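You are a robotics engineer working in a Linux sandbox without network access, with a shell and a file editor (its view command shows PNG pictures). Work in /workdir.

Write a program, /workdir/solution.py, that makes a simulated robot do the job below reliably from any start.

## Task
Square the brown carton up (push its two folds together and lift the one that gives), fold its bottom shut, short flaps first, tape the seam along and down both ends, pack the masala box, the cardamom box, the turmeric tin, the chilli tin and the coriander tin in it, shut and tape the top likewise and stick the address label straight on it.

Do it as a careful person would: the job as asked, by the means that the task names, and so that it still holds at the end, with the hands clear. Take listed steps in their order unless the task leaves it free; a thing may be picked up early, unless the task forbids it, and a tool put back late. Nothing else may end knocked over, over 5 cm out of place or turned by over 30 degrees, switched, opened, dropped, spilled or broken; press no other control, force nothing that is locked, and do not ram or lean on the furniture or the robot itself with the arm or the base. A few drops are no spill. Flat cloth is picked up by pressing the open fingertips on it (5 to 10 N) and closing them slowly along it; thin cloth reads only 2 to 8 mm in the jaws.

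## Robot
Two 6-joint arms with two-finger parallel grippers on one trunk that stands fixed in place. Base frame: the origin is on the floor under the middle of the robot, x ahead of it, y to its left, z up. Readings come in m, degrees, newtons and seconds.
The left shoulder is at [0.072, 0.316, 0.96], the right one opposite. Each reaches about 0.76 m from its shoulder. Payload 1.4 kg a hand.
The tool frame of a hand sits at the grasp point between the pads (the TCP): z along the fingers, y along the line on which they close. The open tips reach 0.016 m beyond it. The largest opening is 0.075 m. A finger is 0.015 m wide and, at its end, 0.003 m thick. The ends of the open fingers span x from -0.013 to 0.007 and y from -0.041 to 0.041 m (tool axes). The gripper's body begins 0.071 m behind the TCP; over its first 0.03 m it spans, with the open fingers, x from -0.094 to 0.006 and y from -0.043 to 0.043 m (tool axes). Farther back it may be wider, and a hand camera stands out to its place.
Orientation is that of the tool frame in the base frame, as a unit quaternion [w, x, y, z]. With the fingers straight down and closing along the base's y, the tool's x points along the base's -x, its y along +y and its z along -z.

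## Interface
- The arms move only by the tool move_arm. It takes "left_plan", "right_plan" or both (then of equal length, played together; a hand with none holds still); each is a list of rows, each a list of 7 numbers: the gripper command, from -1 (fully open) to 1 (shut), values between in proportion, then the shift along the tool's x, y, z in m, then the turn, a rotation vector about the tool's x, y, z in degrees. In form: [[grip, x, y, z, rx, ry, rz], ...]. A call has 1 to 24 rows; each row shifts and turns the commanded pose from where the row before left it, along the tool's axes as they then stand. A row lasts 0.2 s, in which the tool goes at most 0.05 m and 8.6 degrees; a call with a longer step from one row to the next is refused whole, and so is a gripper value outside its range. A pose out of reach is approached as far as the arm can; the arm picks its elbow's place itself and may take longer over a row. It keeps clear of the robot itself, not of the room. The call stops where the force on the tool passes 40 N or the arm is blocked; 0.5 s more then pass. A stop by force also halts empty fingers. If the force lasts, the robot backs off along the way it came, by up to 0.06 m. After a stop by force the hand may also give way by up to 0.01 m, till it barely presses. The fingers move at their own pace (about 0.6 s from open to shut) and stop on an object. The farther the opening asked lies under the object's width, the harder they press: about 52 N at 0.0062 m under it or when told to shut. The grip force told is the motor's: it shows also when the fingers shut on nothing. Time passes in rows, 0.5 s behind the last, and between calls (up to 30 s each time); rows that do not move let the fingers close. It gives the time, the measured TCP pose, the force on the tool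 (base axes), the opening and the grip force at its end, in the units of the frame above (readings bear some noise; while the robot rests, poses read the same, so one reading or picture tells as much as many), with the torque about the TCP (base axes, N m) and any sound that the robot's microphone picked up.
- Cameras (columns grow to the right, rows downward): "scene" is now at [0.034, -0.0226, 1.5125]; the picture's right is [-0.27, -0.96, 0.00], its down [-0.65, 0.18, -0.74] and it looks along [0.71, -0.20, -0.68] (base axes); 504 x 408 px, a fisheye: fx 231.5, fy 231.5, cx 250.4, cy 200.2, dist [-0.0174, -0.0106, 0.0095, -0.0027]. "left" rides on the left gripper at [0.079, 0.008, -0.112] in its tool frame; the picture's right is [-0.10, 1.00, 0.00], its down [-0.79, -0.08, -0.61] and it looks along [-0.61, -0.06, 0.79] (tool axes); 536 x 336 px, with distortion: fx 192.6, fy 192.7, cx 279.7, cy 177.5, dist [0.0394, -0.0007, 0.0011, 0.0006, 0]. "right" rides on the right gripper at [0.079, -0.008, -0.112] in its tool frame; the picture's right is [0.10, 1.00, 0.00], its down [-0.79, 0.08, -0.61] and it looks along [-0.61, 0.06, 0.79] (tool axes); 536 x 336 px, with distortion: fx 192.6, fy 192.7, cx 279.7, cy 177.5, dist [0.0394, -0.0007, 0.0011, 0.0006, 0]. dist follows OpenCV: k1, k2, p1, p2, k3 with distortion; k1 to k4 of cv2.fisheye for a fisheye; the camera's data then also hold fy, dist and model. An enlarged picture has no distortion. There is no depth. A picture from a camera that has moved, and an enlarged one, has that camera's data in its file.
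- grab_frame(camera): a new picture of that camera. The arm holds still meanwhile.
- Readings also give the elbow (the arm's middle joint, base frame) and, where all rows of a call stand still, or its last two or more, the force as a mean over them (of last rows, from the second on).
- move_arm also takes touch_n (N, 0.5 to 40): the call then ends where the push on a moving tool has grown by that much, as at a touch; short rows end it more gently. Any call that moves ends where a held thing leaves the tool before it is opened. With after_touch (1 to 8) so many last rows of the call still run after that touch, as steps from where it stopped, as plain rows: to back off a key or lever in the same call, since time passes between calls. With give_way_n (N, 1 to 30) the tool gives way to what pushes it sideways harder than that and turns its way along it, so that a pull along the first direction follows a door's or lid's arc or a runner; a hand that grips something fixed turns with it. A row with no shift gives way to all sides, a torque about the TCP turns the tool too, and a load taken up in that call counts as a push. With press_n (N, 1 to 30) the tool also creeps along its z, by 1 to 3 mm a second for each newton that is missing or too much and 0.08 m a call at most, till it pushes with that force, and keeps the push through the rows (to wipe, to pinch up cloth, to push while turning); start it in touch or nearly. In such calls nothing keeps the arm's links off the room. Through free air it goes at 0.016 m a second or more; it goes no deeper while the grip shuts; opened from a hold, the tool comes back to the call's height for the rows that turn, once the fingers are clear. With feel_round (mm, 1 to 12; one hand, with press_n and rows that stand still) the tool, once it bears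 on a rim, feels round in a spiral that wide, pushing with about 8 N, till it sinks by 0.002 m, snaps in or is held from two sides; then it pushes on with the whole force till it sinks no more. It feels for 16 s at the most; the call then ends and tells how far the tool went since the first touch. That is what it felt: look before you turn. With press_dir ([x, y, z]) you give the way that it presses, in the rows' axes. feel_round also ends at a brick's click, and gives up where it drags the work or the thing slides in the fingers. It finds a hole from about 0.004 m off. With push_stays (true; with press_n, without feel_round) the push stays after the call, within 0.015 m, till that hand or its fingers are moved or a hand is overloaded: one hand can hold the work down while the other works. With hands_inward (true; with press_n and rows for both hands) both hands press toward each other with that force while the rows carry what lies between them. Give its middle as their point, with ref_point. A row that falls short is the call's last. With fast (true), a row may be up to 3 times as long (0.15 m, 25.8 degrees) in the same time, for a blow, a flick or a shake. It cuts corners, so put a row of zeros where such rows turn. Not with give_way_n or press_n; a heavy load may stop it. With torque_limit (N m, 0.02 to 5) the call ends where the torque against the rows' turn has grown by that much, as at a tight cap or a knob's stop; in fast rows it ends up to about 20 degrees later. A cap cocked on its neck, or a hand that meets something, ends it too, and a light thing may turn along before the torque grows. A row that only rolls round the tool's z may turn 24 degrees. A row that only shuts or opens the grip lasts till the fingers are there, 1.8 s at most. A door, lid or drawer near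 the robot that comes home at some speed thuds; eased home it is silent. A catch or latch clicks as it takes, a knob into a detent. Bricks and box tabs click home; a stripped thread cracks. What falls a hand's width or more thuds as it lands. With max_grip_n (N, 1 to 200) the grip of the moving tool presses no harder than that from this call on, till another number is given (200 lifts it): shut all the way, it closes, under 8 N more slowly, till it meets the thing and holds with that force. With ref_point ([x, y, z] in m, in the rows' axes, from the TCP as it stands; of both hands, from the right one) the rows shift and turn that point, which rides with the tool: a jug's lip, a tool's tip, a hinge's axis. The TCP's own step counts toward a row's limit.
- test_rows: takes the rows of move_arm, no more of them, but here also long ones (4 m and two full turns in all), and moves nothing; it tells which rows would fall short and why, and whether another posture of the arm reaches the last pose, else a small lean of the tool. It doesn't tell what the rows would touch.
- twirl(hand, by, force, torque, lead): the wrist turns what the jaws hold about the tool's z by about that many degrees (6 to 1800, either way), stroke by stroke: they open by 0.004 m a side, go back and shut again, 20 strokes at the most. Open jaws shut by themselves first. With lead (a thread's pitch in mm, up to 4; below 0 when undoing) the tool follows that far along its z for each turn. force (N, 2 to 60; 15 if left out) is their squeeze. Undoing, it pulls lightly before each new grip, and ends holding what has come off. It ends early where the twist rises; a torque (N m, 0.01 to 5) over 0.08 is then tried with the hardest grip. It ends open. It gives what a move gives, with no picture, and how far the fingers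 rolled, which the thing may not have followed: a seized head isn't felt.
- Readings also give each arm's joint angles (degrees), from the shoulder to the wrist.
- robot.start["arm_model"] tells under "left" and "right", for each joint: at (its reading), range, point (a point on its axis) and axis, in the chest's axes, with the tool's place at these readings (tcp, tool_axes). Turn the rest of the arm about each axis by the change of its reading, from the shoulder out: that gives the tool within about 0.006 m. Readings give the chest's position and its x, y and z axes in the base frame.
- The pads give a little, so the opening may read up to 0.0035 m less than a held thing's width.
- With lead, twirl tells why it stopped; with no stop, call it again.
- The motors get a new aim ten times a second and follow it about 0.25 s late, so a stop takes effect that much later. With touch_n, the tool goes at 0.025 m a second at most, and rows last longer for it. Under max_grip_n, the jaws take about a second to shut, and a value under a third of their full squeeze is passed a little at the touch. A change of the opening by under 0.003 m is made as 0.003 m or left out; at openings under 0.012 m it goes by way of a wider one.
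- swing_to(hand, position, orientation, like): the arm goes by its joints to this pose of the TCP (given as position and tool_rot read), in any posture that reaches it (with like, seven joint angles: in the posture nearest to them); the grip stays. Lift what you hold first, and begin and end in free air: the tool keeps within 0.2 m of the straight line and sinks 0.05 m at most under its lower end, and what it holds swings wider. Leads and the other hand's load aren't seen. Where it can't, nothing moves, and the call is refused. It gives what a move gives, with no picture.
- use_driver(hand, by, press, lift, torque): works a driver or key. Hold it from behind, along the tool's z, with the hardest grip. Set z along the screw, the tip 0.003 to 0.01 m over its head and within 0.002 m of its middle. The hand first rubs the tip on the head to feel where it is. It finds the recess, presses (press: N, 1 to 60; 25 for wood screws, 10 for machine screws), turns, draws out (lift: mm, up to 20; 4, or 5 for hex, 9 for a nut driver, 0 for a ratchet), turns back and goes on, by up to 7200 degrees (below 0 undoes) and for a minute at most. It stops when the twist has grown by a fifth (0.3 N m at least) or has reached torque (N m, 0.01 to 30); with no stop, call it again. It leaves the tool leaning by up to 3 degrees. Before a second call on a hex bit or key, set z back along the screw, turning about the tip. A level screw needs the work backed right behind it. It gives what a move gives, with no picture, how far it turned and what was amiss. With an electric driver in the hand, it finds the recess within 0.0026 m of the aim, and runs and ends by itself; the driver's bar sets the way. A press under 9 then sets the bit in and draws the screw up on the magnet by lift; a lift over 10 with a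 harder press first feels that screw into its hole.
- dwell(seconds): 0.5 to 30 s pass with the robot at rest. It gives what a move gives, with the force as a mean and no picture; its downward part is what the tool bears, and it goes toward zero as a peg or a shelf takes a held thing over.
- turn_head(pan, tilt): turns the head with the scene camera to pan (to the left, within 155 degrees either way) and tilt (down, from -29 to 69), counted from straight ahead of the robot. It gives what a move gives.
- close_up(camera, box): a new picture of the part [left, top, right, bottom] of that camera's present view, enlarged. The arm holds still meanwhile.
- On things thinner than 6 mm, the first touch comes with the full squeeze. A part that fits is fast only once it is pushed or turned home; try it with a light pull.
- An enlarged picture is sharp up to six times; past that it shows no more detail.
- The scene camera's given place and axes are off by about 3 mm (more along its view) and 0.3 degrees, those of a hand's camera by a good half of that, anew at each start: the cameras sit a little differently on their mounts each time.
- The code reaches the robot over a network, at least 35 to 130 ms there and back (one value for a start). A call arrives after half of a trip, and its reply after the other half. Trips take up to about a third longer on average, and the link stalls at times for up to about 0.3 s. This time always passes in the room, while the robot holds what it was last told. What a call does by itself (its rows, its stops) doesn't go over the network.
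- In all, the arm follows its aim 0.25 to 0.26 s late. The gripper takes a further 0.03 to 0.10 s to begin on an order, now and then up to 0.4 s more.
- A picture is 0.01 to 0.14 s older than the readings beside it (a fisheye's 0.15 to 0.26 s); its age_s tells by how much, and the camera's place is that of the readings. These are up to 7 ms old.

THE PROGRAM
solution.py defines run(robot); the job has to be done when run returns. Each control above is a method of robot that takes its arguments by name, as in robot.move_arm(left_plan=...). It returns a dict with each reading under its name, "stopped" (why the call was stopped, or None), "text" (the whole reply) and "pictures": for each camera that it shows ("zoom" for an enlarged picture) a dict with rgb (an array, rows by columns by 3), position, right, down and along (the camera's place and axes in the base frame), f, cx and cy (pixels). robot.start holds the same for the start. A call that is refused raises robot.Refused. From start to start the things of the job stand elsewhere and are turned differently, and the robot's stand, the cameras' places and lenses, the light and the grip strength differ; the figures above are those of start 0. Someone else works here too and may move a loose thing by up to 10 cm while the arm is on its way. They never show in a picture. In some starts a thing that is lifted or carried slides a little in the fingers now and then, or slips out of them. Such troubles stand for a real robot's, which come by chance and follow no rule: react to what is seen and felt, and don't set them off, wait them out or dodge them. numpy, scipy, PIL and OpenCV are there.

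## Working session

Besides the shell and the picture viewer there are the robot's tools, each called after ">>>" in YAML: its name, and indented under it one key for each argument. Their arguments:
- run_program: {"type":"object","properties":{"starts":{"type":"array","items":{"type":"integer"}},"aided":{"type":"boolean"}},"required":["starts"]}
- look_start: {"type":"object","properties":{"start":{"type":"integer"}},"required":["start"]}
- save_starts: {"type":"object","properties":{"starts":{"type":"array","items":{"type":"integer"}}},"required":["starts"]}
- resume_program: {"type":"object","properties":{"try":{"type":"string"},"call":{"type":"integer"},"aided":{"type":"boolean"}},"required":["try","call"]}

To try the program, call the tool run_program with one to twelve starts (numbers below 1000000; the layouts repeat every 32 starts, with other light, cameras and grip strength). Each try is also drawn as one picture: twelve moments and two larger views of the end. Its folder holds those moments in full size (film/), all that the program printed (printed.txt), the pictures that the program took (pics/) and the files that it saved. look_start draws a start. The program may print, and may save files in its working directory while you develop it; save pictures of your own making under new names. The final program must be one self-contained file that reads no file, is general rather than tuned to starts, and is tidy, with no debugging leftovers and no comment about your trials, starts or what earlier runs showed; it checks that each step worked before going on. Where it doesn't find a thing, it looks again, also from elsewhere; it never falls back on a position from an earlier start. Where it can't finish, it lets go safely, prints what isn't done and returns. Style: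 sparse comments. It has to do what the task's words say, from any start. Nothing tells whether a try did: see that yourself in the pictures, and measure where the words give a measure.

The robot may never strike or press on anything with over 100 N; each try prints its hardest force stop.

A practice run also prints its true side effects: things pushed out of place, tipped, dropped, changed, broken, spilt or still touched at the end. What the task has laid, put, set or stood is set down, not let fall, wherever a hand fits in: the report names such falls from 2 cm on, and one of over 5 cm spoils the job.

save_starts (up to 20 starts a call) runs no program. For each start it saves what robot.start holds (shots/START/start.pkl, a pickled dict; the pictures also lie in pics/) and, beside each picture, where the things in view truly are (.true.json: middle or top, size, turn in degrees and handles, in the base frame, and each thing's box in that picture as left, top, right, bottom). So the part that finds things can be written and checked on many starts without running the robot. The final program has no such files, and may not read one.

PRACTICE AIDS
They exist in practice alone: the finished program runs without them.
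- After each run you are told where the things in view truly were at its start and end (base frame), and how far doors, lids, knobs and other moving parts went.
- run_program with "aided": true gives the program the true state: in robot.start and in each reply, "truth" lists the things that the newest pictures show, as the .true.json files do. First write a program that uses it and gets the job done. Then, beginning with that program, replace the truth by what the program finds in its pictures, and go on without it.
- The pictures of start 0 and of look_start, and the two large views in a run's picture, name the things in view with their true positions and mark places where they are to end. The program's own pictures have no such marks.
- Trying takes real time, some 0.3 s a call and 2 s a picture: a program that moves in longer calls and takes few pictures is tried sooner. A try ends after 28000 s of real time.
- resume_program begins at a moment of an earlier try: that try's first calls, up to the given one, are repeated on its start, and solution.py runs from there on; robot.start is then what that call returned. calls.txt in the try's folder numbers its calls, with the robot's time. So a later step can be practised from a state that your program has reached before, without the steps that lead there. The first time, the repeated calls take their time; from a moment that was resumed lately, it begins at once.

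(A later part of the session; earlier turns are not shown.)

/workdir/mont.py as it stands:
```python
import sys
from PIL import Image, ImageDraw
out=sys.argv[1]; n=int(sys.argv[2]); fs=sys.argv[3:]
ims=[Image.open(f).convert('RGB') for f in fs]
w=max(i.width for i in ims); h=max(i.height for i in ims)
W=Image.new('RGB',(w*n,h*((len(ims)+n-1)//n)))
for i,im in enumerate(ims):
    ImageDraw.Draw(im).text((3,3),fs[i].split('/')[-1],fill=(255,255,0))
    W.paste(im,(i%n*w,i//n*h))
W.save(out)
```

```bash
cd /workdir/dev; for f in e10.py boxlib.py e20.py e22.py e24.py e27.py e28.py e29.py e30.py e31.py e15.py lay.py; do echo "=== $f"; cat $f; done
```

```text
=== e10.py
def run(robot):
    b = Body(robot); L, R = b.L, b.R
    b.head(0, 58)
    x = 0.405
    RL = rot(X, -40) @ rot(Y, -5) @ down(); RR = rot(X, 8) @ rot(Y, -5) @ down()
    l = vec(x, 0.212, 0.751)
    b.move({L: [(l + 0.1 * Z, RL, 1), (l + 0.024 * Z,)], R: [(vec(x, -0.199, 0.86), RR, 1), (vec(x, -0.199, 0.775),)]})
    b.move({L: [(l,)], R: [(vec(x, -0.199, 0.757),)]}, step=0.005)
    b.go(R, R.cp + 0.02 * Y, step=0.008); tr(b, 'now', 'brown carton')
    def ang():
        w = thing(b, 'brown carton left wall') or thing(b, 'brown carton right wall')
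        return w and w['now']
    def hold(F): return [L.loaded(l, RL, -F * Y - (8 + 0.3 * F) * Z)]
    tip = R.cp.copy()
    b.move({R: [R.loaded(tip, RR, 8 * Y)], L: hold(8)}, step=0.005, turn=2)
    tip[1] = R.p[1]
    for F in (12, 18, 22, 26, 30):
        b.move({R: [R.loaded(tip + 0.025 * Z, RR, F * Y)], L: hold(F)}, step=0.005, turn=2, rest=1)
        print(F, 'R', R.p[1:], R.force[1:], 'L', L.p[1:], L.force[1:], ang(), thing(b, 'brown carton')['foot_top_z'])
        if ang() > 5: break
    def fold(th):
        a = np.radians(th); return tip + vec(0, 0.15 * (1 - np.cos(a)), 0.15 * np.sin(a) - 0.005)
    for th in (25, 45, 70, 85):
        b.move({R: [R.loaded(fold(th), RR, 5 * Y)], L: hold(5)}, step=0.008, turn=3, rest=1)
        print(th, 'R', R.p[1:], R.force[1:], 'L', L.p[1:], L.force[1:], ang(), thing(b, 'brown carton')['foot_top_z'])
    b.move({R: [(fold(60), RR), (fold(40),), (fold(20) - 0.02 * Y,)], L: hold(2)}, step=0.01); tr(b, 'now', 'brown carton')
    zoomat(b, vec(0.4, 0.05, 0.8), 70, 'free'); tr(b, 'now', 'brown carton', truth=b.truth)
    c = thing(b, 'brown carton')['centre']; th0 = ang()
    B = vec(x, c[1] - 0.11, 0.7435)
    RF = rot(X, 15) @ rot(Y, -10) @ down()
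    def corner(th):
        a = np.radians(th); return B + vec(0, -0.15 * np.cos(a) - 0.002, 0.15 * np.sin(a) + 0.003)
    def hook(th, dz=0.0):
        return corner(th) - 0.0045 * RF[:, 2] + 0.02 * RF[:, 1] + dz * Z
    b.move({R: [(R.cp + 0.08 * Z,), (hook(th0, 0.03) - 0.01 * Y, RF, opening(0.04)), (hook(th0) - 0.01 * Y,)]}, step=0.015)
    for th in (45, 65, 85):
        b.move({R: [R.loaded(hook(th), RF, 3 * Y - (th - 45) / 8 * Z)], L: hold(3)}, step=0.008, turn=3, rest=1)
        print(th, 'R', R.p[1:], R.force[1:], 'L', L.p[1:], L.force[1:], ang(), thing(b, 'brown carton')['centre'])
    b.move({L: [(l + vec(0, 0.04, 0.04), RL), (l + vec(0, 0.12, 0.18),)]}); tr(b, 'now', 'brown carton')
    for th in (105, 125, 145):
        b.move({R: [R.loaded(hook(th), RF, 2 * Y - 5 * Z)]}, step=0.008, turn=3, rest=1)
        zoomat(b, vec(0.4, 0.1, 0.8), 70, 'over'); b.last['truth'] = b.truth
        print(th, 'R', R.p[1:], R.force[1:], ang(), thing(b, 'brown carton')['centre'])
    b.move({R: [(hook(120), RF), (hook(95, 0.005),), (hook(75, 0.01),), (hook(75, 0.06) - 0.15 * Y,)]}, step=0.01)
    zoomat(b, vec(0.4, 0.05, 0.8), 70, 'free'); tr(b, 'now', 'brown carton', truth=b.truth)
=== boxlib.py
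def frame(b, sign=1):
    w = thing(b, 'brown carton')
    d = rot(Z, w['yaw'] + 90 * sign) @ X
    c = np.array(w['centre']) + 0.075 * d
    c[2] = 0
    n = d if d @ vec(0.6, 0.8, 0) > 0 else -d
    return c, np.cross(Z, n), n
def standup(b, arm, edge, d, half, c, far, height=0.177):
    """edge: middle of the upper flap's free edge; d: from it into the tube; far: where the held wall faces at the end."""
    def hold(d, pitch):
        F = np.column_stack([d, np.cross(Z, d), Z]) @ rot(Y, pitch)
        z = F @ rot(Z, -35 * arm.side) @ X
        return tool(z, arm.side * np.cross(F @ Z, z))
    R0 = hold(d, 22); g = edge + 0.014 * d
    b.travel({arm: (g - 0.06 * R0[:, 2] + 0.012 * Z, R0, opening(0.05))}); b.settle(arm)
    b.go(arm, g, step=0.012); b.go(arm, grip=1); st(b, 'flap', arm)
    e = c + half * far + (TABLE + height - 0.014) * Z
    a0, a1 = (np.degrees(np.arctan2(v[1], v[0])) for v in (d, far))
    top = max(g[2] + 0.09, e[2] + 0.07)
    way = [(g + (e - g) * s * vec(1, 1, 0) + (z - g[2]) * Z, hold(rot(Z, a0 + (a1 - a0) * s) @ X, p)) for s, z, p in
           ((0.05, g[2] + 0.05, 30), (0.25, top, 45), (0.6, top, 65), (1, e[2] + 0.045, 88))]
    for w in way:
        b.move({arm: [w]}, step=0.015, turn=4); tr(b, 'now', 'brown carton')
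    b.go(arm, e - 0.002 * Z, step=0.008); st(b, 'set', arm)
    b.go(arm, grip=opening(0.04)); b.go(arm, arm.cp - 0.06 * arm.cR[:, 2])
def truthblocks(b, *skip):
    """Obstacles from the truth."""
    T = {t['name']: t for t in b.last.get('truth') or []}
    for name, size in (('masala box', (0.085, 0.048, 0.036)), ('cardamom box', (0.085, 0.048, 0.036)), ('turmeric tin', (0.054, 0.054, 0.041)), ('chilli tin', (0.054, 0.054, 0.041)),
                       ('coriander tin', (0.054, 0.054, 0.041)), ('red tape gun', (0.31, 0.125, 0.058)), ('label feeder', (0.12, 0.118, 0.075))):
        if name in T and name not in skip: b.blocks[name] = [(np.array(T[name]['centre']), rot(Z, T[name]['yaw']), np.array(size))]
    b.blocks['card'] = [(vec(0.8, 0, 0.87), np.eye(3), vec(0.14, 0.5, 0.26))]
def boxblock(b, c, t, size):
    b.blocks['carton'] = [(c * vec(1, 1, 0) + (TABLE + size[2] / 2) * Z, np.column_stack([t, np.cross(Z, t), Z]), np.array(size))]
=== e20.py
def run(robot):
    b = Body(robot); L, R = b.L, b.R
    b.move({a: [(a.p + vec(0, a.side * 0.06, 0.05),)] for a in (L, R)}); b.travel({R: (vec(0.33, -0.3, 0.97), down())})
    peek(b, (0.38, 0.02, 0.9)); c, t, n = frame(b)
    def grip(c, n, dz=0):
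        t = np.cross(Z, n); z = unit(-Z - 0.6 * t)
        return c + 0.075 * n + vec(0, 0, 0.975 + dz), tool(z, t)
    p, Rg = grip(c, n)
    b.travel({L: (p - 0.06 * Rg[:, 2], Rg, -0.3)})
    b.go(L, p, step=0.01); b.go(L, grip=1)
    C = vec(0.45, 0.03, 0)
    way = [grip(c + (C - c) * s, rot(Z, 1 + 62 * s) @ X, 0.015) for s in np.linspace(0, 1, 8)]
    b.move({L: way + [grip(C, rot(Z, 63) @ X, -0.002)]}, step=0.012, turn=5)
    b.go(L, grip=-0.3); b.go(L, L.cp - 0.06 * L.cR[:, 2])
    peek(b, (0.43, 0.02, 0.9)); c, t, n = frame(b); print(c, t, n)
    def tip(arm, a, r=0.057):
        d = -arm.side * n; h = c - 0.075 * d + 0.917 * Z
        Rt = tool(-Z + 0.7 * d - (0.55 if arm is L else 0.1) * t, t)
        a = np.radians(a)
        return h + r * (np.sin(a) * d + np.cos(a) * Z) + 0.006 * (np.sin(a) * Z - np.cos(a) * d) - 0.014 * Rt[:, 2], Rt, 1
    b.travel({a: (tip(a, -25)[0] + 0.03 * Z, tip(a, -25)[1], 1) for a in (L, R)})
    b.move({k: [tip(k, a) for a in np.linspace(-25, 97, 10)] for k in (L, R)}, step=0.012, rest=2); tr(b, 'now')
    b.move({k: [tip(k, a) for a in np.linspace(97, -10, 6)] for k in (L, R)}, step=0.015)
    b.travel({R: (vec(0.33, -0.3, 0.95), down())})
    gc, G = vec(0.438, -0.281, 0.769), rot(Z, 2)
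    h = gc + G @ vec(-0.085, -0.0178, -0.003); Rg = down(2)
    b.move({R: [(h + vec(0, 0, 0.1), Rg, -1), (h + 0.05 * Z,)]}); b.settle(R); b.go(R, h, step=0.01); b.go(R, grip=1)
    b.go(R, R.cp + 0.08 * Z, step=0.02)
    b.move({R: [(vec(0.3, -0.14, 0.85), down(-40)), (vec(0.3, -0.14, 0.8),)]}, step=0.02); b.settle(R); b.go(R, vec(0.3, -0.14, 0.766), step=0.01)
    b.go(R, grip=-1); b.go(R, R.cp + 0.1 * Z)
    g = thing(b, 'red tape gun'); print(g)
    gc = np.array(g['centre']); G = rot(Z, g['yaw'])
    h = gc + G @ GP
    b.travel({R: (h + 0.1 * Z, G @ GR, -1)}); b.go(R, h + 0.05 * Z, step=0.015); b.settle(R)
    b.go(R, h, step=0.01); b.go(R, grip=1)
    b.go(R, R.cp + 0.12 * Z - 0.03 * Y, step=0.02)
    peek(b, (0.43, 0.02, 0.9)); c, t, n = frame(b)
    top = c + 0.919 * Z
    T = Tape(b, top.copy(), t); play = T.play
    RL = tool(-Z - 0.6 * t, t); pl = top + 0.06 * t - 0.014 * RL[:, 2]
    b.travel({R: gpose(top - 0.16 * t - 0.05 * Z - 0.12 * n, t, 0), L: (pl + 0.08 * Z, RL, opening(0.06))}); b.settle(L)
    b.move({L: [L.loaded(pl + 0.004 * Z, RL, (-14 * Z, pl))]}, step=0.01, rest=2); st(b, 'pin', L)
    play((-0.15, -0.05, 0, 0, 0), step=0.015); b.settle(R, pose=T.pose(-0.15, -0.05, 0)); T.side = 0
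    peek(b, top - 0.1 * t + 0.1 * Z, 70); e = gunerr(b)
    b.memo.update(c=c, t=t, n=n, top=top - e)
    b.go(R)
=== e22.py
def run(robot):
    b = Body(robot); L, R = b.L, b.R
    peek(b, (0.43, 0.0, 0.85), 70, 'parked', 'red tape gun'); c, t, n = frame(b); print(c, t, n)
    def hands(P, n, a, F, off=0.0):
        Rl = tool(rot(n, a - 82) @ -Z - n, -n)
        Rr = tool(rot(n, a - 58) @ -Z + n, n) @ rot(Z, -90)
        tl, tr_ = P + (0.0765 + off) * n, P - (0.0765 + off) * n
        pl, pr = tl - Rl @ vec(0.005, 0, 0.016), tr_ - Rr @ vec(0, 0, 0.017)
        return {L: (*L.loaded(pl, Rl, (-F * n, tl)), opening(0.055)), R: (*R.loaded(pr, Rr, (F * n, tr_)), 1)}
    def show(tag):
        w = thing(b, 'brown carton'); print(tag, b.last['t'], w and (w['centre'], w['yaw'], w['tilt'], w['foot_top_z']), L.force, R.force)
    P = c + 0.868 * Z; truthblocks(b); boxblock(b, c, t, (0.225, 0.155, 0.18))
    b.travel(hands(P, n, 0, 0, 0.04))
    b.move({a: [w] for a, w in hands(P, n, 0, 0, 0.02).items()}, step=0.02); b.settle(L, R)
    b.move({a: [w] for a, w in hands(P, n, 0, 11).items()}, step=0.006, turn=2, rest=1); show('pinch')
    n0 = np.degrees(np.arctan2(n[1], n[0])); n1 = rot(Z, 78) @ X; f = np.cross(n1, Z)
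    pivot = vec(0.325, 0.035, TABLE)
    def rolled(a): return pivot + rot(n1, a) @ (0.127 * Z - 0.112 * f)
    way = [hands(c + (rolled(55) - c) * s * vec(1, 1, 0) + z * Z, rot(Z, n0 + (78 - n0) * s) @ X, 60 * s, 12) for s, z in ((0, 0.91), (0.25, 0.925), (0.5, 0.935), (0.75, 0.935), (1, 0.925))]
    way += [hands(rolled(a), n1, a, 12) for a in (60, 70, 80, 90)]
    for w in way:
        b.move({a: [w[a]] for a in (L, R)}, step=0.012, turn=4); show('roll')
    b.move({a: [w, (w[0] + 0.02 * a.side * n1,)] for a, w in hands(rolled(90), n1, 85, 0, 0.025).items()}, step=0.012)
    boxblock(b, rolled(90) - 0.037 * f, f, (0.18, 0.155, 0.225))
    peek(b, P, 70, 'free')
    b.travel({L: (vec(0.33, 0.33, 0.98), down(), 1)})
    f = thing(b, 'brown carton left top flap'); print(f)
    d = unit(np.array(f['pivot']) - f['handles'][0]); edge = np.array(f['pivot']) - 0.076 * d; d = unit(d * vec(1, 1, 0))
    standup(b, R, edge, d, 0.11, vec(0.44, 0.02, 0), rot(Z, -28) @ X)
    boxblock(b, vec(0.44, 0.02, 0), rot(Z, 152) @ X, (0.225, 0.155, 0.18))
    b.travel({R: (vec(0.33, -0.3, 0.98), down(), 1)})
    peek(b, P, 70, 'up'); b.go(R)
=== e24.py
def run(robot):
    b = Body(robot); L, R = b.L, b.R
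    P = vec(0.44, 0.02, 0.85); rim = 0.841
    peek(b, P, 110); truthblocks(b); c, t, n = upframe(b); print(c, t); boxblock(b, c, t, (0.225, 0.155, 0.18))
    goods = {x['name']: x for x in b.last['truth'] if x['name'].endswith(('tin', 'box'))}; print(goods)
    for short in (0, 1):
        reach_flaps(b, (L, R), c, t, rim, short, 22, -1)
        sweep(b, (L, R), c, t, rim, short, (22, -88), -1, rest=1); st(b, 'spread'); tr(b, 'now', 'brown carton')
        sweep(b, (L, R), c, t, rim, short, (-88, -20), -1)
        b.move({k: [(k.cp + 0.04 * Z,)] for k in (L, R)}); tr(b, 'now', 'brown carton')
    boxblock(b, c, t, (0.33, 0.26, 0.165))
    b.travel({R: (vec(0.33, -0.33, 0.98), down(), 1)})
    b.travel({L: (vec(0.33, 0.33, 0.98), down(), -1)})
    peek(b, P, 70); c, t, n = upframe(b)
    b.memo.update(goods=goods); b.go(L)
    for name, s, nn, pitch in (('masala box', -0.058, -0.034, 22), ('cardamom box', -0.058, 0.034, 22), ('turmeric tin', 0.075, -0.034, 3), ('chilli tin', 0.075, 0.034, 3)):
        g = goods[name]; p = np.array(g['centre'])
        out = np.degrees(np.arctan2(p[1] - 0.3, p[0] - 0.06))
        yaw = out + (wrap(g['yaw'] - out, 180) if 'box' in name else 0)
        Rg = rot(Z, yaw) @ rot(Y, -pitch) @ down(); p[2] = 0.768
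        print(name, yaw, solve(L, p, Rg)[1], solve(L, p + 0.05 * Z, Rg)[1])
        b.travel({L: (p + 0.05 * Z, Rg, -1)}); b.settle(L); save(b.frame('left'), 'over')
        b.go(L, p, step=0.012); b.go(L, grip=1, max_grip_n=25); st(b, name, L); del b.blocks[name]
        L.load = np.array([[x, 0, 0.008, 0.028] for x in (-0.02, 0.02)])
        b.go(L, p + 0.05 * Z, step=0.02)
        Rp = rot(t, -6 * np.sign(nn)) @ rot(Z, np.degrees(np.arctan2(-t[1], -t[0]))) @ rot(Y, -pitch) @ down()
        q = c + s * t + nn * n + 0.777 * Z
        b.travel({L: (q + 0.175 * Z + 0.01 * t, rot(n, -max(0, 14 - pitch) - 6) @ Rp)}); b.go(L, q + 0.11 * Z, Rp, step=0.02); b.settle(L); save(b.frame('left'), 'in')
        b.go(L, q + 0.015 * Z, step=0.015); st(b, 'low', L); b.go(L, q, step=0.006, rest=1); st(b, 'set', L); tr(b, name, 'brown carton', 'now')
        b.go(L, grip=opening(L.gap + 0.012)); L.load = np.zeros((0, 4))
        b.move({L: [(q + 0.11 * Z,), (q + 0.175 * Z + 0.01 * t, rot(n, -max(0, 14 - pitch) - 6) @ Rp)]}, step=0.025); tr(b, name, 'brown carton', 'now')
    b.travel({L: (vec(0.33, 0.33, 0.98), down(), -1)}); peek(b, P, 60); b.go(L)
=== e27.py
def gunerr(b):
    g = thing(b, 'red tape gun'); R = b.R
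    if not g: return print('   gun unseen')
    G = R.R @ GUN_GRIP.T; o = R.p - G @ GUN_AT
    c, h = np.array(g['centre']), np.array(g['handles'][0])
    h0 = o + G @ vec(-0.0927, -0.0178, 0)
    print('   gun err centre', (1000 * (c - o)).round(), 'handle', (1000 * (h - h0)).round(), 'tilt', g['tilt'], g['yaw'], g['foot_top_z'])
    return (c - o) + ((c - o) - (h - h0)) * 1.5
def run(robot):
    b = Body(robot); L, R = b.L, b.R
    box = true_box(b, True); truthblocks(b, 'red tape gun'); t, n = box.t, box.n; carry(R, gun_balls(), GUN_AT, GUN_GRIP)
    b.blocks['carton'] = box.block(0.01, 0.01)
    T = Taping(b, box)
    b.travel({R: T.pose(-0.15, 0.03, 0)})
    for h in (0.03, -0.05):
        for k in range(2):
            r = T.play((-0.15, h, 0), step=0.015); R.trim = R.trim - (r[0] + 0.15) * t - (r[2] - h) * Z
        peek(b, box.at(-0.12, 0, 0.06), 70, 'hover'); gunerr(b)
        v = b.frame('left'); save(v, 'left'); zoomat(b, box.at(-0.12, 0, 0.04), 60, 'leftzoom', cam='left', view=v); save(b.frame('right'), 'right')
    b.memo.update(box=(box.c[0], box.c[1], box.yaw, box.c[2])); b.go(R)
=== e28.py
def run(robot):
    b = Body(robot); L, R = b.L, b.R
    box = true_box(b, True); truthblocks(b, 'red tape gun'); t, n = box.t, box.n; carry(R, gun_balls(), GUN_AT, GUN_GRIP); b.blocks['carton'] = box.block(0.01, 0.01)
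    T = Taping(b, box); play = T.play
    T.shift = T.shift - vec(0.009, -0.006, -0.007)
    r = play((-0.15, -0.05, 0)); R.trim = R.trim - (r[0] + 0.15) * t - (r[2] + 0.05) * Z
    r = play((-0.124, -0.05, 0, 7)); T.shift[0] += r[0] + 0.124
    r = play((-0.124, -0.03, 0, 7, -1)); R.trim = R.trim - (r[2] + 0.03) * Z
    r = play((-0.124, -0.016, 0, 7, -1))
    r = play((-0.124, -0.010, 0, 0, -1))
    r = play((-0.124, 0.02, 5, 0, -1), (-0.103, 0.02, 10))
    r = play((-0.103, 0.012, 12, 0.3, 7)); T.shift[2] += r[2] - 0.012
    r = play((-0.05, 0.012, 15, 1, 7))
    b.go(L, L.cp + 0.06 * Z + 0.02 * t, step=0.015); L.resync()
    z = unit(-Z - 1.4 * n - 0.4 * t); RL = tool(z, -Z); pl = box.at(0, 0.06, 0.004) - 0.014 * z
    b.travel({L: (pl + 0.03 * Z + 0.01 * n, RL, opening(0.04))}); b.settle(L)
    b.move({L: [L.loaded(pl, RL, (-18 * Z, pl))]}, step=0.01, rest=1); st(b, 'side', L)
    play((0.02, 0.012, 30, 1, 7)); r = play((0.08, 0.012, 50, 1, 7)); T.shift[2] += r[2] - 0.012
    r = play((0.18 - r[0], 0.012, 54, 1, 7))
    r = play((0.1, 0.02, 54))
    r = play((0.13, 0.02, 54), (0.13, -0.006, 54))
    r = play((0.124, -0.006, 54, -7)); r = play((0.124, -0.05, 54, -7, 1))
    b.heard = []
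    for g in (46, 40, 33, 26, 19, 12):
        play((0.124, -0.05, g, -5, 0))
        if 'snap' in b.heard: break
    play((0.17, -0.05, g))
    b.go(L, L.cp + 0.06 * Z + 0.04 * n, step=0.015); L.resync()
    b.travel({L: (vec(0.33, 0.33, 0.98), down(), 1)})
    lay_gun(b, vec(0.375, -0.22, 0.769), -42, GUN_AT, GUN_GRIP)
    look_from(b, R, box.at(-0.2, -0.13, 0.05), box.at(-0.11, 0, -0.04), 'far')
    b.travel({R: (vec(0.3, -0.28, 0.98), down(), -1)})
    peek(b, box.c, 55); b.go(R)
=== e29.py
def run(robot):
    b = Body(robot); L, R = b.L, b.R
    box = Box(0.4517, 0.0292, 147, 0.841); true_box(b, True); truthblocks(b, 'red tape gun'); t, n = box.t, box.n; carry(R, gun_balls(), GUN_AT, GUN_GRIP); b.blocks['carton'] = box.block(0.01, 0.01)
    T = Taping(b, box); play = T.play
    p0 = R.cp - T.pose(0.124, -0.05, 54, -7, 1)[0]; T.shift += vec(p0 @ t, p0 @ n, p0[2]); print(T.shift)
    play((0.124, -0.05, 54, -1.5, 0))
    for g in (49, 44, 39, 34, 29):
        play((0.124, -0.05, g, -1.5, 0))
        if 'snap' in b.heard: break
    play((0.145, -0.05, g)); tr(b, 'brown carton')
    play((0.145, 0.05, 10), step=0.02); tr(b, 'brown carton')
    b.go(L, L.p + 0.04 * Z + 0.03 * n, step=0.015); L.resync(); tr(b, 'brown carton')
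    b.travel({L: (vec(0.33, 0.33, 0.98), down(), 1)}); peek(b, box.c, 70)
    lay_gun(b, vec(0.375, -0.22, 0.769), -42, GUN_AT, GUN_GRIP)
    box = true_box(b, True); b.blocks['carton'] = box.block(0.01, 0.01)
    look_from(b, R, box.at(-0.2, -0.13, 0.05), box.at(-0.11, 0, -0.04), 'far')
    b.travel({R: (vec(0.3, -0.28, 0.98), down(), -1)})
    peek(b, box.c, 55); b.go(R)
=== e30.py
def run(robot):
    b = Body(robot); L, R = b.L, b.R
    box = true_box(b, True); truthblocks(b); b.blocks['carton'] = box.block(0.01, 0.01)
    turn_box(b, box, 65); st(b, 'turned'); tr(b, 'brown carton')
    c, d = vec(0.405, -0.43, 0.815), X
    p, Rp = pinch_pose(c - 0.046 * d + 0.002 * Z, d, 45)
    b.travel({L: (vec(0.3, 0.3, 0.98), down(), 1), R: (p - 0.05 * Rp[:, 2], Rp, opening(0.04))}); b.settle(R); save(b.frame('right'), 'hover')
    box = true_box(b, True); b.blocks['carton'] = box.block(0.01, 0.01)
    b.go(R, p, step=0.01); b.settle(R); st(b, 'in', R); v = b.frame('right'); zoomat(b, p, 70, 'in', cam='right', view=v)
    b.go(R, grip=1, max_grip_n=7); st(b, 'pinch', R); zoomat(b, p, 70, 'pinch', cam='right', view=v); tr(b, 'address label')
    b.go(R, grip=1, max_grip_n=200)
    b.go(R, p + 0.1 * (Z - 0.5 * d), step=0.012); st(b, 'lift', R); tr(b, 'address label', 'label feeder')
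    R.load = np.array([[x, 0, z, 0.015] for x in (-0.025, 0.025) for z in (0.03, 0.06, 0.1)])
    ahead = -box.t if box.t[0] < 0 else box.t; print(ahead)
    mid = box.at(0, 0, 0.005) - 0.036 * np.cross(Z, ahead)
    p, Rp = pinch_pose(mid - 0.02 * ahead + 0.09 * Z, ahead, 58)
    b.travel({R: (p, Rp)}); b.settle(R); peek(b, mid + 0.03 * Z, 50, 'over', 'address label'); save(b.frame('right'), 'over')
    b.memo.update(mid=mid, ahead=ahead); b.go(R)
=== e31.py
def run(robot):
    b = Body(robot); L, R = b.L, b.R
    mid, ahead = b.memo['mid'], b.memo['ahead']; left = np.cross(Z, ahead)
    box = true_box(b, True); truthblocks(b); b.blocks['carton'] = box.block(0.01, 0.01)
    def at(a, h): return pinch_pose(mid + a * ahead + h * Z, ahead, 58)
    for a, h in ((-0.005, 0.088), (-0.008, 0.07), (-0.024, 0.05), (-0.034, 0.03), (-0.04, 0.007)):
        b.move({R: [at(a, h)]}, step=0.008); st(b, 'lay', R); peek(b, mid, 45, 'lay', 'address label')
    RL = tool(-Z - 0.6 * left, -ahead)
    def press(a, F, h=0.0):
        tip = mid + a * ahead + h * Z; return (*L.loaded(tip - 0.016 * RL[:, 2], RL, (-F * Z, tip)), 1)
    b.travel({L: press(0.03, 0, 0.04)}); b.settle(L)
    b.move({L: [press(0.03, 6)]}, step=0.008, rest=1); st(b, 'press', L); peek(b, mid, 45, 'press', 'address label')
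    b.move({L: [press(0.045, 6), press(0.005, 6)]}, step=0.008, rest=1); st(b, 'press', L); tr(b, 'address label')
    b.go(R, R.cp + 0.006 * Z, grip=opening(0.015)); st(b, 'open', R); peek(b, mid, 45, 'open', 'address label'); save(b.frame('right'), 'open')
    b.go(R, R.cp - 0.04 * ahead, step=0.006); st(b, 'back', R); peek(b, mid, 45, 'back', 'address label')
    b.go(R, R.cp - 0.03 * ahead + 0.05 * Z); b.travel({R: (vec(0.3, -0.28, 0.98), down(), -1)}); peek(b, mid, 45, 'away', 'address label')
    b.move({L: [press(-0.052, 6)]}, step=0.008, rest=1); st(b, 'press', L)
    b.move({L: [press(-0.052, 0, 0.04)]}); b.travel({L: (vec(0.3, 0.3, 0.98), down(), 1)}); peek(b, mid, 45, 'done', 'address label'); b.go(L)
=== e15.py
def run(robot):
    b = Body(robot); L, R = b.L, b.R
    peek(b, (0.35, 0.0, 0.9))
    def hinge(name):
        t = thing(b, 'brown carton %s bottom flap' % name); return np.array(t['pivot'])
    hr, hl = hinge('right'), hinge('left')
    u = unit(hl - hr); w = np.cross(u, Z)
    def tip(arm, a, r=0.056):
        h, d = (hl, -u) if arm is L else (hr, u)
        Rt = tool(-Z + d * np.tan(np.radians(np.interp(a, (0, 100, 150), (40, 35, 17)))), -d)
        a = np.radians(a)
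        return h + r * (np.sin(a) * d + np.cos(a) * Z) + 0.008 * (np.sin(a) * Z - np.cos(a) * d) - 0.014 * Rt[:, 2], Rt, 1
    b.move({k: [tip(k, a) for a in (-20, 20, 40)] for k in (L, R)}, step=0.015)
    for top, wait in ((125, 30), (125, 0), (125, 0), (155, 0), (170, 0), (185, 0)):
        if b.move({k: [tip(k, a) for a in np.linspace(50, top, top // 12)] for k in (L, R)}, step=0.015, rest=3): break
        st(b, top)
        if wait: b.take(robot.dwell(seconds=wait)); st(b, top)
        peek(b, (0.35, 0.0, 0.9))
        b.move({k: [tip(k, a) for a in np.linspace(top, 40, 6)] for k in (L, R)}, step=0.015); peek(b, (0.35, 0.0, 0.9))
    b.take(robot.dwell(seconds=30)); peek(b, (0.35, 0.0, 0.9))
=== lay.py
from off import *
import json
def layout(s):
    T={}
    for c in ['scene','left','right']:
        for t in json.load(open(f'/workdir/shots/{s}/pics/000_{c}.true.json'))['things']: T[t['name']]=t
    return T
def flat(T):
    t=T['brown carton inside']; u=rot(Z,t['yaw'])@X; w=rot(Z,t['yaw'])@Y
    return np.array(t['top'])*vec(1,1,0)+0.045*w+0.075*u,u,w
if __name__=='__main__':
  W=np.full((4*420,8*260,3),255,np.uint8)
  for s in range(32):
    T=layout(s); c,u,w=flat(T)
    def px(p): return (int(s%8*260+130-(p[1])*190),int(s//8*420+300-p[0]*190))
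    im=np.full((330,520,3),255,np.uint8)
    def px(p): return (int(260-p[1]*380),int(330-p[0]*380))
    def rect(c,u,w,a,b,col): cv2.polylines(im,[np.array([px(c+u*i*a/2+w*j*b/2) for i,j in((1,1),(1,-1),(-1,-1),(-1,1))])],True,col,2)
    rect(c,u,w,0.37,0.25,(0,100,160)); rect(c,u,w,0.37,0.1,(0,100,160))
    for k,t in T.items():
        if 'size' in t and 'carton' not in k:
            if 'tin' in k: cv2.circle(im,px(t['centre']),10,(0,150,0),2)
            else: rect(np.array(t['centre']),rot(Z,t['yaw'])@X,rot(Z,t['yaw'])@Y,*t['size'][:2],(0,0,255) if 'gun' in k else (200,0,0))
    for y in(0.3,-0.3): cv2.circle(im,px((0.06,y)),5,(0,0,0),-1); cv2.circle(im,px((0.06,y)),int(0.48*380),(200,200,200),1)
    cv2.putText(im,'%d yaw %d'%(s,T['brown carton inside']['yaw']),(5,20),0,0.7,(0,0,0),2); cv2.rectangle(im,(0,0),(519,329),(0,0,0),1)
    globals().setdefault('ims',[]).append(im)
  cv2.imwrite('/tmp/a.png',cv2.resize(np.vstack([np.hstack(ims[i:i+4]) for i in range(0,32,4)]),None,fx=.7,fy=.7,interpolation=cv2.INTER_AREA))
```

```bash
cd /workdir; python3 mont.py /tmp/m.png 3 runs/060_start28/p01_look.png runs/060_start28/p03_lay.png runs/060_start28/p06_lay.png runs/060_start28/p07_press.png runs/060_start28/p10_back.png runs/060_start28/p12_done.png; cat runs/060_start28/printed.txt
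```

```text
restored from /workdir/runs/059_start28/state.pkl 0.0003 759.8
   truth: brown carton [0.489, -0.032, 0.792] yaw -153.0 tilt 90; btf=90; bw=93; ftf=90; ltf=90; lw=87; rtf=90; rw=87
box [0.4543 0.0362 0.841 ] -153
lay r t 761.1 p [ 0.4536 -0.0031  0.9429] e [-0.5  1.2  0.4] [-0.2  0.2 -0.3] F [-3.6 -2.1  1.7] gap 0.0003 14.4  
   truth: address label [0.495, 0.001, 0.894] yaw -67.0 tilt 46; brown carton [0.489, -0.032, 0.792] yaw -153.0 tilt 90; btf=90; bw=93; ftf=90; ltf=90; lw=87; rbf=90; rtf=90; rw=87
lay r t 762.4 p [ 0.4511 -0.0046  0.9257] e [-0.3  1.1  1.2] [ 0.3  0.1 -0.3] F [-0.3  0.6  2.6] gap 0.0003 14.4  
   truth: address label [0.496, 0.001, 0.881] yaw -67.0 tilt 41; brown carton [0.489, -0.032, 0.792] yaw -153.0 tilt 90; btf=90; bw=93; ftf=90; ltf=90; lw=87; rbf=90; rtf=90; rw=87
lay r t 764.0 p [ 0.4371 -0.0126  0.9052] e [-0.   0.4  0.7] [ 0.4  0.2 -0.5] F [-0.3  0.4  1.9] gap 0.0003 14.2  
   truth: address label [0.488, -0.005, 0.871] yaw -67.0 tilt 26; brown carton [0.489, -0.032, 0.792] yaw -153.0 tilt 90; btf=90; bw=93; ftf=90; ltf=90; lw=87; rbf=90; rtf=90; rw=87
lay r t 765.3 p [ 0.4272 -0.017   0.8856] e [-1.   0.5  1.1] [ 0.4  0.3 -0.5] F [ 0.  -0.4  3.4] gap 0.0003 13.3  
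   truth: address label [0.481, -0.01, 0.861] yaw -67.0 tilt 13; brown carton [0.489, -0.032, 0.792] yaw -153.0 tilt 90; btf=90; bw=93; ftf=90; ltf=90; lw=87; rbf=90; rtf=90; rw=87
lay r t 766.7 p [ 0.4284 -0.0156  0.8745] e [ 5.5  4.6 13. ] [-2.7  0.4  0.2] F [-1.  -2.8  6.2] gap 0.0003 14.3  
   truth: address label [0.485, -0.007, 0.855] yaw -67.0 tilt 1; brown carton [0.493, -0.028, 0.792] yaw -153.0 tilt 90; btf=90; bw=93; ftf=90; ltf=90; lw=87; rbf=90; rtf=90; rw=87
press l t 774.9 p [0.4844 0.0318 0.8589] e [-2.  -4.  11.5] [ 2.   1.6 -0.5] F [ 0.1  3.2 13.7] gap 0.0 0.0  
   truth: address label [0.485, -0.007, 0.855] yaw -66.0 tilt 0; brown carton [0.493, -0.028, 0.792] yaw -153.0 tilt 90; btf=90; bw=93; ftf=90; ltf=90; lw=87; rbf=90; rtf=90; rw=87
press l t 777.6 p [0.4792 0.024  0.8599] e [15.2 -0.9 12.5] [ 3.4 -2.5  0.6] F [ 5.1  5.8 12.1] gap 0.0 0.0  
   truth: address label [0.485, -0.007, 0.855] yaw -66.0 tilt 0
open r t 778.9 p [ 0.4281 -0.018   0.8755] e [5.2 2.2 8. ] [-2.  -0.  -0.1] F [ 0.9  0.3 -2.2] gap 0.0152 0.2  
   truth: address label [0.482, -0.009, 0.852] yaw -67.0 tilt 0; brown carton [0.492, -0.03, 0.792] yaw -153.0 tilt 90; btf=90; bw=93; ftf=90; ltf=90; lw=87; rbf=90; rtf=90; rw=87
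back r t 781.1 p [ 0.3916 -0.0353  0.8751] e [4.4 3.1 7.6] [-1.6  0.2 -0.4] F [ 3.8  1.4 -1.4] gap 0.0152 0.1  
   truth: address label [0.48, -0.012, 0.847] yaw -67.0 tilt 0; brown carton [0.49, -0.032, 0.792] yaw -153.0 tilt 90; btf=90; bw=93; ftf=90; ltf=90; lw=87; rbf=90; rtf=90; rw=87
   truth: address label [0.48, -0.012, 0.846] yaw -67.0 tilt 0; brown carton [0.49, -0.032, 0.792] yaw -153.0 tilt 90; btf=90; bw=92; ftf=90; ltf=90; lw=88; rbf=90; rtf=90; rw=88
press l t 789.7 p [ 0.4287 -0.0079  0.8609] e [16.  -8.1 13.7] [ 4.9 -1.8  0.6] F [3.6 0.4 7.9] gap 0.0 0.0  
   truth: address label [0.431, -0.041, 0.846] yaw -68.0 tilt 0; brown carton [0.441, -0.062, 0.792] yaw -154.0 tilt 90; btf=90; bw=92; ftf=90; ltf=90; lw=88; rtf=90; rw=88
```

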